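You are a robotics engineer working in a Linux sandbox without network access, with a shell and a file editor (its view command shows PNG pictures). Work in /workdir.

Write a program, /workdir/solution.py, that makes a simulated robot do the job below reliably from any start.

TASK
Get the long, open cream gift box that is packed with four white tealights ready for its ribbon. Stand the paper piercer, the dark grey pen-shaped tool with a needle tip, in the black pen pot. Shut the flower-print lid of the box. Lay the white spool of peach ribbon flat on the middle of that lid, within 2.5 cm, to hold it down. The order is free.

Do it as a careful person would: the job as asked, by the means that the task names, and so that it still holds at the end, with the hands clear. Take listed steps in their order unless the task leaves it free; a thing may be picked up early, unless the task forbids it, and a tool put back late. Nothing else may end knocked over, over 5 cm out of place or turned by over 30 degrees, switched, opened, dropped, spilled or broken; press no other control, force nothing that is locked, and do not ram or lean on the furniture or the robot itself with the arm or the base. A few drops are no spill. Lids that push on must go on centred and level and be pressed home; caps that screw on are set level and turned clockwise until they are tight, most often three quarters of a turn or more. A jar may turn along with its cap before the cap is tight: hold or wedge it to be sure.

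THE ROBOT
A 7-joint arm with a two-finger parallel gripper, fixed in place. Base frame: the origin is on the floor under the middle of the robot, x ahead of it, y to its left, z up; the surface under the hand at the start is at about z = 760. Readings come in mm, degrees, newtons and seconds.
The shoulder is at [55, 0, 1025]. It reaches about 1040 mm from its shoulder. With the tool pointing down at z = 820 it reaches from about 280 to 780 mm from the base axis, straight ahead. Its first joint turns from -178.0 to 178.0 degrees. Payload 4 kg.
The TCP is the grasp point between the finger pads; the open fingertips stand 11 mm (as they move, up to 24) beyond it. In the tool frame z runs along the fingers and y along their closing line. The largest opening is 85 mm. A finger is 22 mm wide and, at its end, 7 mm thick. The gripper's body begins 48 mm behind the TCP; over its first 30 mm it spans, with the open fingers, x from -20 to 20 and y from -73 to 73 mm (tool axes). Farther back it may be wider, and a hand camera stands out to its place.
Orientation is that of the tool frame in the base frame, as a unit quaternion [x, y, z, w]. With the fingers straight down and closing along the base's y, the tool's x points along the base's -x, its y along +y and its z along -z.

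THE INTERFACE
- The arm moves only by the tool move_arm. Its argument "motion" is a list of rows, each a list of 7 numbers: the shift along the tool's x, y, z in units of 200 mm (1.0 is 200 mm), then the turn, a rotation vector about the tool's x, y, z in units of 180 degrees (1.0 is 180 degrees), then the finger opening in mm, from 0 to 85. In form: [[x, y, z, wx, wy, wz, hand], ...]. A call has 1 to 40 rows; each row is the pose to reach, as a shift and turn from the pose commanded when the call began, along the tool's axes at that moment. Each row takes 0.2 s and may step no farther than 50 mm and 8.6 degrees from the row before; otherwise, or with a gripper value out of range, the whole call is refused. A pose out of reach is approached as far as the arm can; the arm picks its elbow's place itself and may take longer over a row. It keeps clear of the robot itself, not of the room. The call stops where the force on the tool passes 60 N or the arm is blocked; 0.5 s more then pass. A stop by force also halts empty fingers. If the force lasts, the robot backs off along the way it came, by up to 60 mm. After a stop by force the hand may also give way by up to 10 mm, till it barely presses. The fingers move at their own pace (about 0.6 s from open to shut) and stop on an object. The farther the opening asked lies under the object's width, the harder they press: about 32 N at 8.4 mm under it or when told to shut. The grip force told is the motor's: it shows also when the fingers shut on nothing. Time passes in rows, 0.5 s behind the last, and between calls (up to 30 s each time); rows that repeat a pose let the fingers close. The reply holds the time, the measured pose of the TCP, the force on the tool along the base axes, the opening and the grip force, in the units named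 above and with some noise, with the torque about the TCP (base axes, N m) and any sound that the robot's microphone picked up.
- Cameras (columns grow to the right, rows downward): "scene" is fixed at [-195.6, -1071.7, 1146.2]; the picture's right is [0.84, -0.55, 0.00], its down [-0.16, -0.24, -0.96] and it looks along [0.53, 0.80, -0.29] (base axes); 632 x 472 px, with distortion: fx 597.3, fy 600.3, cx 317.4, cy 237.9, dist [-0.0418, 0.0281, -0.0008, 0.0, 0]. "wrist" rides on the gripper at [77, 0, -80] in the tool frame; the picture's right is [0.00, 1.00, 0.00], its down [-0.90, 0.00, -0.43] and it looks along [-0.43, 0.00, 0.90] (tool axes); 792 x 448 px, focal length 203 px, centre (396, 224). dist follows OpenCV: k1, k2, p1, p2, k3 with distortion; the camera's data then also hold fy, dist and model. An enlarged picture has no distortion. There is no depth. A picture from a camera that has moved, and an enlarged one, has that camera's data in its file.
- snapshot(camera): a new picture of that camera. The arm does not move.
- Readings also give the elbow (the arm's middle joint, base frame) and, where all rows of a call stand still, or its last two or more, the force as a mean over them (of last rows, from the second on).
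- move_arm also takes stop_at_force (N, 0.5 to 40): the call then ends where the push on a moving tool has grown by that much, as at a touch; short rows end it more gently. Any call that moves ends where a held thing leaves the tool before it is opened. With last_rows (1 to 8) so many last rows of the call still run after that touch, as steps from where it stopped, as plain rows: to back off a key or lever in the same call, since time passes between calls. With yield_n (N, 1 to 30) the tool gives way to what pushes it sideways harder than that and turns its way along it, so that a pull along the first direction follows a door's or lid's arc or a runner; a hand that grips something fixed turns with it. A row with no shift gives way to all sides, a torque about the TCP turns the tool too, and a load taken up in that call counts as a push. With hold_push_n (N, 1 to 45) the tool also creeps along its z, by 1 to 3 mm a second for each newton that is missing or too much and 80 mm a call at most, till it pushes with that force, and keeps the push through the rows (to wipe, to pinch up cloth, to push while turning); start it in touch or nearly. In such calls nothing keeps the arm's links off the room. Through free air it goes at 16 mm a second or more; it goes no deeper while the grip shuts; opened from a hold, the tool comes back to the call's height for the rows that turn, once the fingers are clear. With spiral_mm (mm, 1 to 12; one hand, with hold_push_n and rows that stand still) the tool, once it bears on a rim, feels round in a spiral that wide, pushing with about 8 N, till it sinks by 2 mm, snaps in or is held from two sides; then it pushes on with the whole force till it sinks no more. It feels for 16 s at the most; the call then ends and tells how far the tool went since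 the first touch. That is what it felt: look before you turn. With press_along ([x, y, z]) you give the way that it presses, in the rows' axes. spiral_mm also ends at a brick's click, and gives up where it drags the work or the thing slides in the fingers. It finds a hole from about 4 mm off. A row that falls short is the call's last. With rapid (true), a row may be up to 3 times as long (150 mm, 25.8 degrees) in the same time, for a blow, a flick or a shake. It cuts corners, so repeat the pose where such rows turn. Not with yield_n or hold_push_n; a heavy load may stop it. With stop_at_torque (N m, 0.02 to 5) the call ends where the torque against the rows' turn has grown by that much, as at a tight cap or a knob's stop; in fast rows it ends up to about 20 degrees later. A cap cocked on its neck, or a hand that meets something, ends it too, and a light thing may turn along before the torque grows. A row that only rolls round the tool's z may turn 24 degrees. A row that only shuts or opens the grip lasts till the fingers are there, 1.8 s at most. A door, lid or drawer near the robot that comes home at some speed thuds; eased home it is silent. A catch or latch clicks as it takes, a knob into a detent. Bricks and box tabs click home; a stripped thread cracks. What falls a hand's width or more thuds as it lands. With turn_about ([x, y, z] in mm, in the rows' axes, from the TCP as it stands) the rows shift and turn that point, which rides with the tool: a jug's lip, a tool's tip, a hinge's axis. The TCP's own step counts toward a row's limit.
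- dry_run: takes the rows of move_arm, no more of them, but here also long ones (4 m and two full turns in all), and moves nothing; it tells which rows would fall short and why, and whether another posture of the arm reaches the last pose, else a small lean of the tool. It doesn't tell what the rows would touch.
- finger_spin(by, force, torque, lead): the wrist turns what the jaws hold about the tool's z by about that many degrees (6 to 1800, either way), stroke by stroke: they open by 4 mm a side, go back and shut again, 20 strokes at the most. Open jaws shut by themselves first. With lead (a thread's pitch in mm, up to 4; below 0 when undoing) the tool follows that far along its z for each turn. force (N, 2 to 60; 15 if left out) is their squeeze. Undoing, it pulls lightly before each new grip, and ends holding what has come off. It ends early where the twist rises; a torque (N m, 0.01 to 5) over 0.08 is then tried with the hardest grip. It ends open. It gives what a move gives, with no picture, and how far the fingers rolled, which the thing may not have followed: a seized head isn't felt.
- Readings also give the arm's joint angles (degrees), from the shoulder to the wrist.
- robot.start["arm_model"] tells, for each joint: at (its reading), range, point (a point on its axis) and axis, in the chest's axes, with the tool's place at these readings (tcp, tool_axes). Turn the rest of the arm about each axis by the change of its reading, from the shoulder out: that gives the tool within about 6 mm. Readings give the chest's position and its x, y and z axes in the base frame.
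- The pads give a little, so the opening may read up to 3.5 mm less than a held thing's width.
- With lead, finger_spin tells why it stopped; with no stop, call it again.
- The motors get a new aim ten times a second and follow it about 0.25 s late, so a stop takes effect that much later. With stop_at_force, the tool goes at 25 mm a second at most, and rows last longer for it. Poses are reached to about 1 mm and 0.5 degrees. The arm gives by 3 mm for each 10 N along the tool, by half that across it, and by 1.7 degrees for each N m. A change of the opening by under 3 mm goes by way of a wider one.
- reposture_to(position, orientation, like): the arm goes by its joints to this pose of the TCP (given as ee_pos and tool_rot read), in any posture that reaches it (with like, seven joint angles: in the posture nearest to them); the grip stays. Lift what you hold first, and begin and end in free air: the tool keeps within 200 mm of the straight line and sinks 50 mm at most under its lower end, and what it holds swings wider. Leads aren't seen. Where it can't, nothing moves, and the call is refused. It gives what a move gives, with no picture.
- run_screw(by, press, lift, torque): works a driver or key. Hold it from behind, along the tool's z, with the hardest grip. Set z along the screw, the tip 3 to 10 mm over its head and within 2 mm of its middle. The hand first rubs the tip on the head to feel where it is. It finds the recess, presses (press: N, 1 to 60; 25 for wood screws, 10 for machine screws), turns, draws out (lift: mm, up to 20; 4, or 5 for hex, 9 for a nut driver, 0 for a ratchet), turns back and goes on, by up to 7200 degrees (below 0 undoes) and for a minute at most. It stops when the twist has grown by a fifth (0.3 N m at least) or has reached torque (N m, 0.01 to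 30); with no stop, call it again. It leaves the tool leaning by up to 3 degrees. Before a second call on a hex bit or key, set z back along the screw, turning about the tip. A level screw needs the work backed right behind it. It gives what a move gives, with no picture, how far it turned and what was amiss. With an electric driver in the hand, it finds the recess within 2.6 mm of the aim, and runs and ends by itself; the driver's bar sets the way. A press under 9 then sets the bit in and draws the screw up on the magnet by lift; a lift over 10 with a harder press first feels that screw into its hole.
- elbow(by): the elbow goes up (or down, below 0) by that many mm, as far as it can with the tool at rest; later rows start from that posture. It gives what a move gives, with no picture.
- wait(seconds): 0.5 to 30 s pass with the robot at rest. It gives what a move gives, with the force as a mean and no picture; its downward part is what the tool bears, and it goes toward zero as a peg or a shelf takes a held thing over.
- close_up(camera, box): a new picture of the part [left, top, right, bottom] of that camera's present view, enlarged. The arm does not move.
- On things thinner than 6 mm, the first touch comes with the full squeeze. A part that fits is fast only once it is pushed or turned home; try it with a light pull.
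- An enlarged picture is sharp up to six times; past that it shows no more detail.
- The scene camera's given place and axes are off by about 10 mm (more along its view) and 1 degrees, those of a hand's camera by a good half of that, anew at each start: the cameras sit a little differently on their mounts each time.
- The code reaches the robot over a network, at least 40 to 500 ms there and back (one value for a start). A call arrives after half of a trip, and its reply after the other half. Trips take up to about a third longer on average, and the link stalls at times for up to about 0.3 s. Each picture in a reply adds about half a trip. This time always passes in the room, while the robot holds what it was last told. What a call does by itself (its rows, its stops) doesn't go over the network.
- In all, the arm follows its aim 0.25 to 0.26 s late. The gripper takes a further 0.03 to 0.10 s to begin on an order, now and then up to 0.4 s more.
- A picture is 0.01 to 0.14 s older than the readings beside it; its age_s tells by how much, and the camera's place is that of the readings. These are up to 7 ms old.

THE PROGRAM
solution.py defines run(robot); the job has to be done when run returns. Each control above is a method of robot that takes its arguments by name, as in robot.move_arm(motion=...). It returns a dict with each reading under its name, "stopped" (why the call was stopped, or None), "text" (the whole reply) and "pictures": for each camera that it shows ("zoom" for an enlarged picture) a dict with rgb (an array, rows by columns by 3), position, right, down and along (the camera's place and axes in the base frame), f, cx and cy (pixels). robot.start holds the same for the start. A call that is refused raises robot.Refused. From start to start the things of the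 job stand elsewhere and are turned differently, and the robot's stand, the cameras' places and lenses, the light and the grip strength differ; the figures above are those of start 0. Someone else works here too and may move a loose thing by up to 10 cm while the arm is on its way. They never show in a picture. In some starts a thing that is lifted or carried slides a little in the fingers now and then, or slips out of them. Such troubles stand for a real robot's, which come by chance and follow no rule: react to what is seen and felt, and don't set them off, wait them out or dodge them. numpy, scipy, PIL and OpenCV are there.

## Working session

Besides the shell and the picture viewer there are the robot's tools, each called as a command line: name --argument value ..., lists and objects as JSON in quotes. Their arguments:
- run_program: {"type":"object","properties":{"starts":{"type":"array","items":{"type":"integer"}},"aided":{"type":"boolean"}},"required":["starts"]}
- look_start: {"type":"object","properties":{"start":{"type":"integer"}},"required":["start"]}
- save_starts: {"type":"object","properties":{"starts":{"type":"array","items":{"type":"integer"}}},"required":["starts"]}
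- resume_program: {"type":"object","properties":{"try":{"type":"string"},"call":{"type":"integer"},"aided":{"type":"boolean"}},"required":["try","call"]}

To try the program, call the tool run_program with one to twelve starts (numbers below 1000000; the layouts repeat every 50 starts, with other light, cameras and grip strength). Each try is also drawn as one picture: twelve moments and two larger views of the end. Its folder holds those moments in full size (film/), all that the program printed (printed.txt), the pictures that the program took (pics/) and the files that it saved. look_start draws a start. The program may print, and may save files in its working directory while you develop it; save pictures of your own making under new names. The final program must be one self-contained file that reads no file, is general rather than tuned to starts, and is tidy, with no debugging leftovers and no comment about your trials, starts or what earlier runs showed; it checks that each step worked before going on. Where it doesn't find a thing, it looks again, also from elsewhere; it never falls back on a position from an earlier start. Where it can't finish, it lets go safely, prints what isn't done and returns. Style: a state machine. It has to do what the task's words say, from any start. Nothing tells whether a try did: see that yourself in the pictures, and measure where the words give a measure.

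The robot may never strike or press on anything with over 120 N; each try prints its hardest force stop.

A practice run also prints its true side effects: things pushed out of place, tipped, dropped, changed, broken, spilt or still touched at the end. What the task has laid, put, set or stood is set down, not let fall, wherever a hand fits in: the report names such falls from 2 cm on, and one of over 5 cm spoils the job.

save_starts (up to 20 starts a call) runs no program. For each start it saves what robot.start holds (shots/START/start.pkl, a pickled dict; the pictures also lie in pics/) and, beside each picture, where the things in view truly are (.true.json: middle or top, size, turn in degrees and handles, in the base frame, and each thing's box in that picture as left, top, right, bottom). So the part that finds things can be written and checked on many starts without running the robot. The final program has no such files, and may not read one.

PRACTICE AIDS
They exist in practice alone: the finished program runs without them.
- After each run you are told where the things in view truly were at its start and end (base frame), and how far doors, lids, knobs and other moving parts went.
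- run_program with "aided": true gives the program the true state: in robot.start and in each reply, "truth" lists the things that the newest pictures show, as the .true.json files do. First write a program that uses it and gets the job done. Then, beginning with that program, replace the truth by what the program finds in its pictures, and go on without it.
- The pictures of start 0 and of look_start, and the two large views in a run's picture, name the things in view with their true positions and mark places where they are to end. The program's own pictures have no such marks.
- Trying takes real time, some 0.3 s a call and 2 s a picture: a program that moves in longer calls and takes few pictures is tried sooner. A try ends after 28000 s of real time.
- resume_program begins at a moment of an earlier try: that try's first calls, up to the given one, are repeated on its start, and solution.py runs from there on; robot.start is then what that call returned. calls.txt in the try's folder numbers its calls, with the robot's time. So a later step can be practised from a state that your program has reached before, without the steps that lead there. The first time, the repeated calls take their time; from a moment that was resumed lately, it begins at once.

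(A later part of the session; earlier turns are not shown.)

View /workdir/view/b.png

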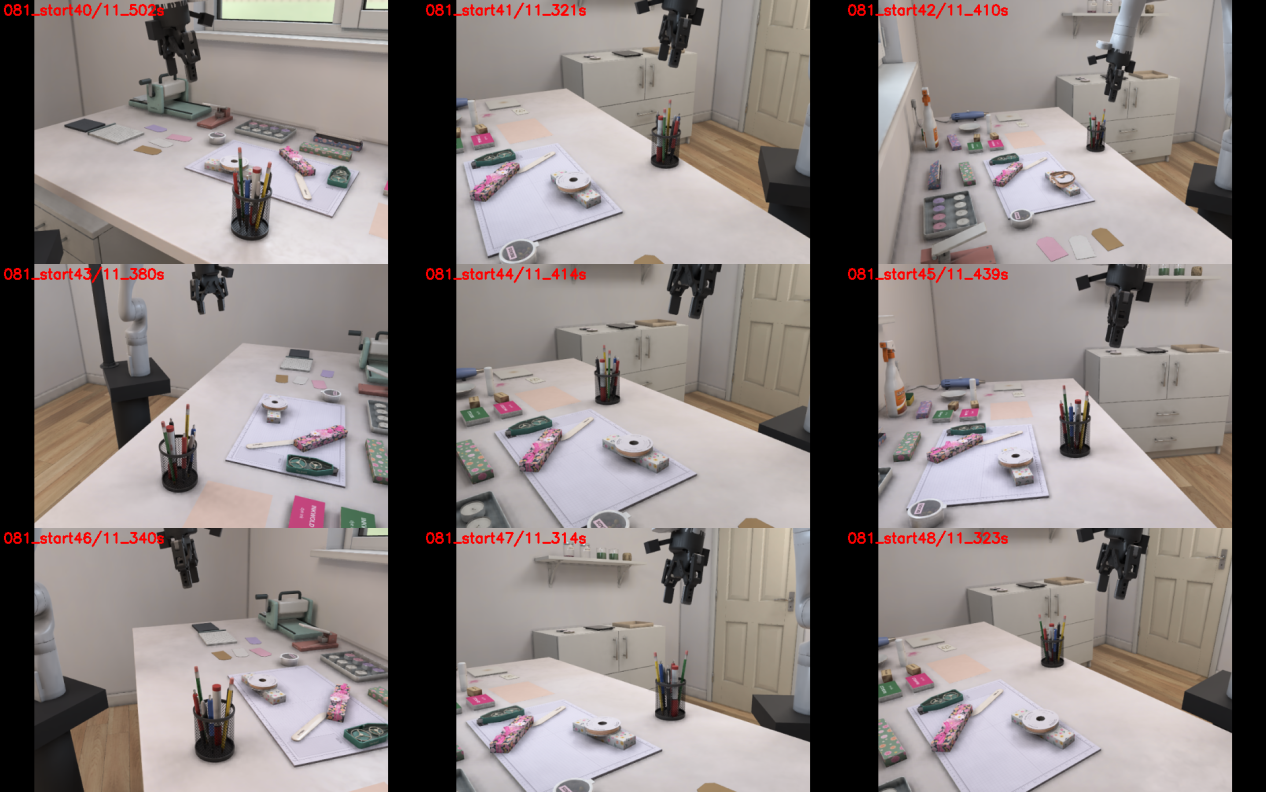

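View /workdir/runs/081_start42/film.png

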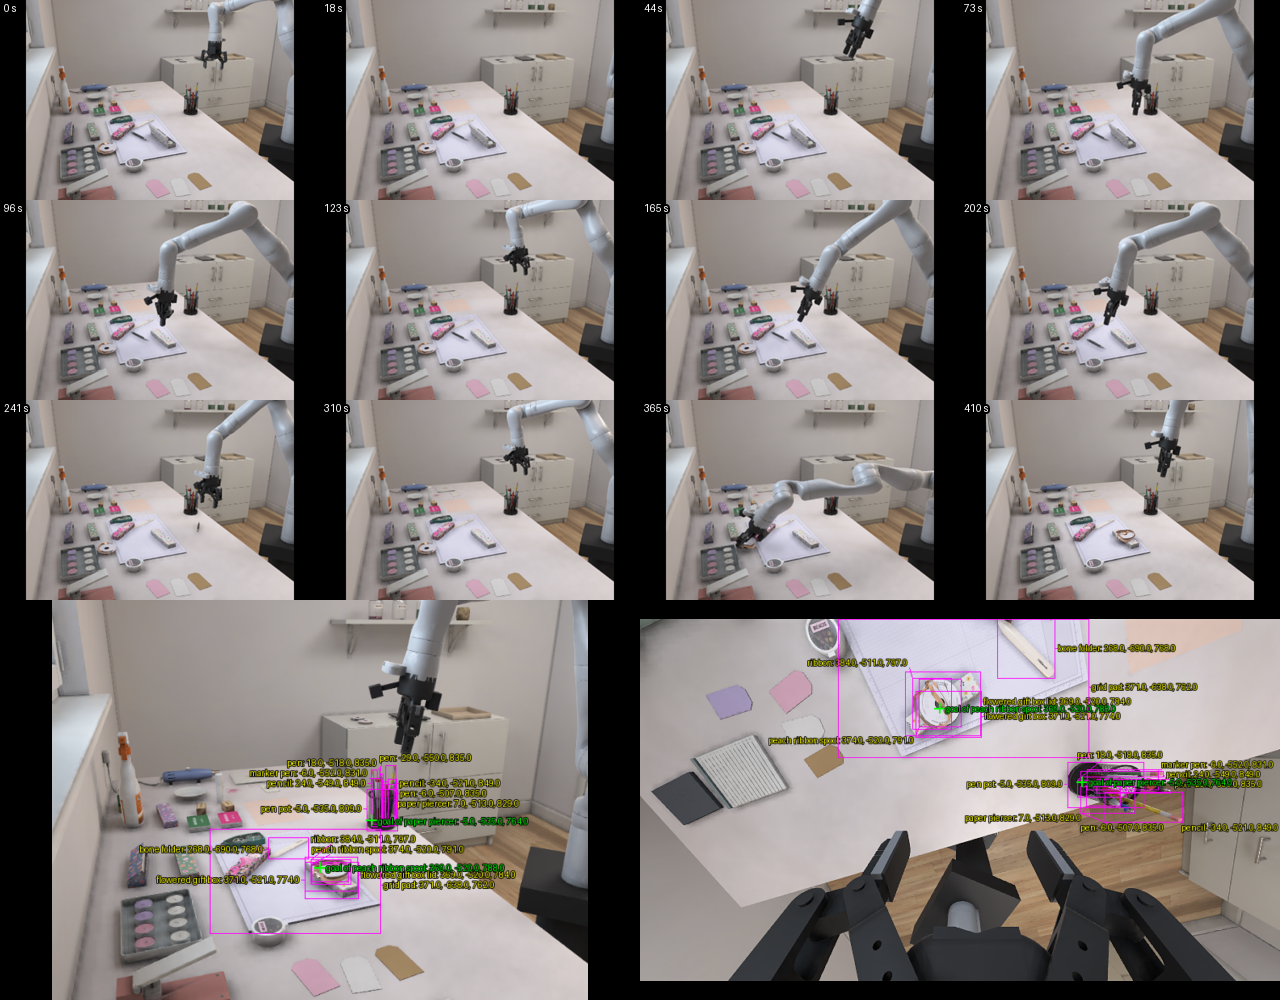

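```bash
cd /workdir && cmp solution.py runs/081_start40/solution.py && echo "solution.py is the program that was tried"
```

```text
solution.py is the program that was tried
```

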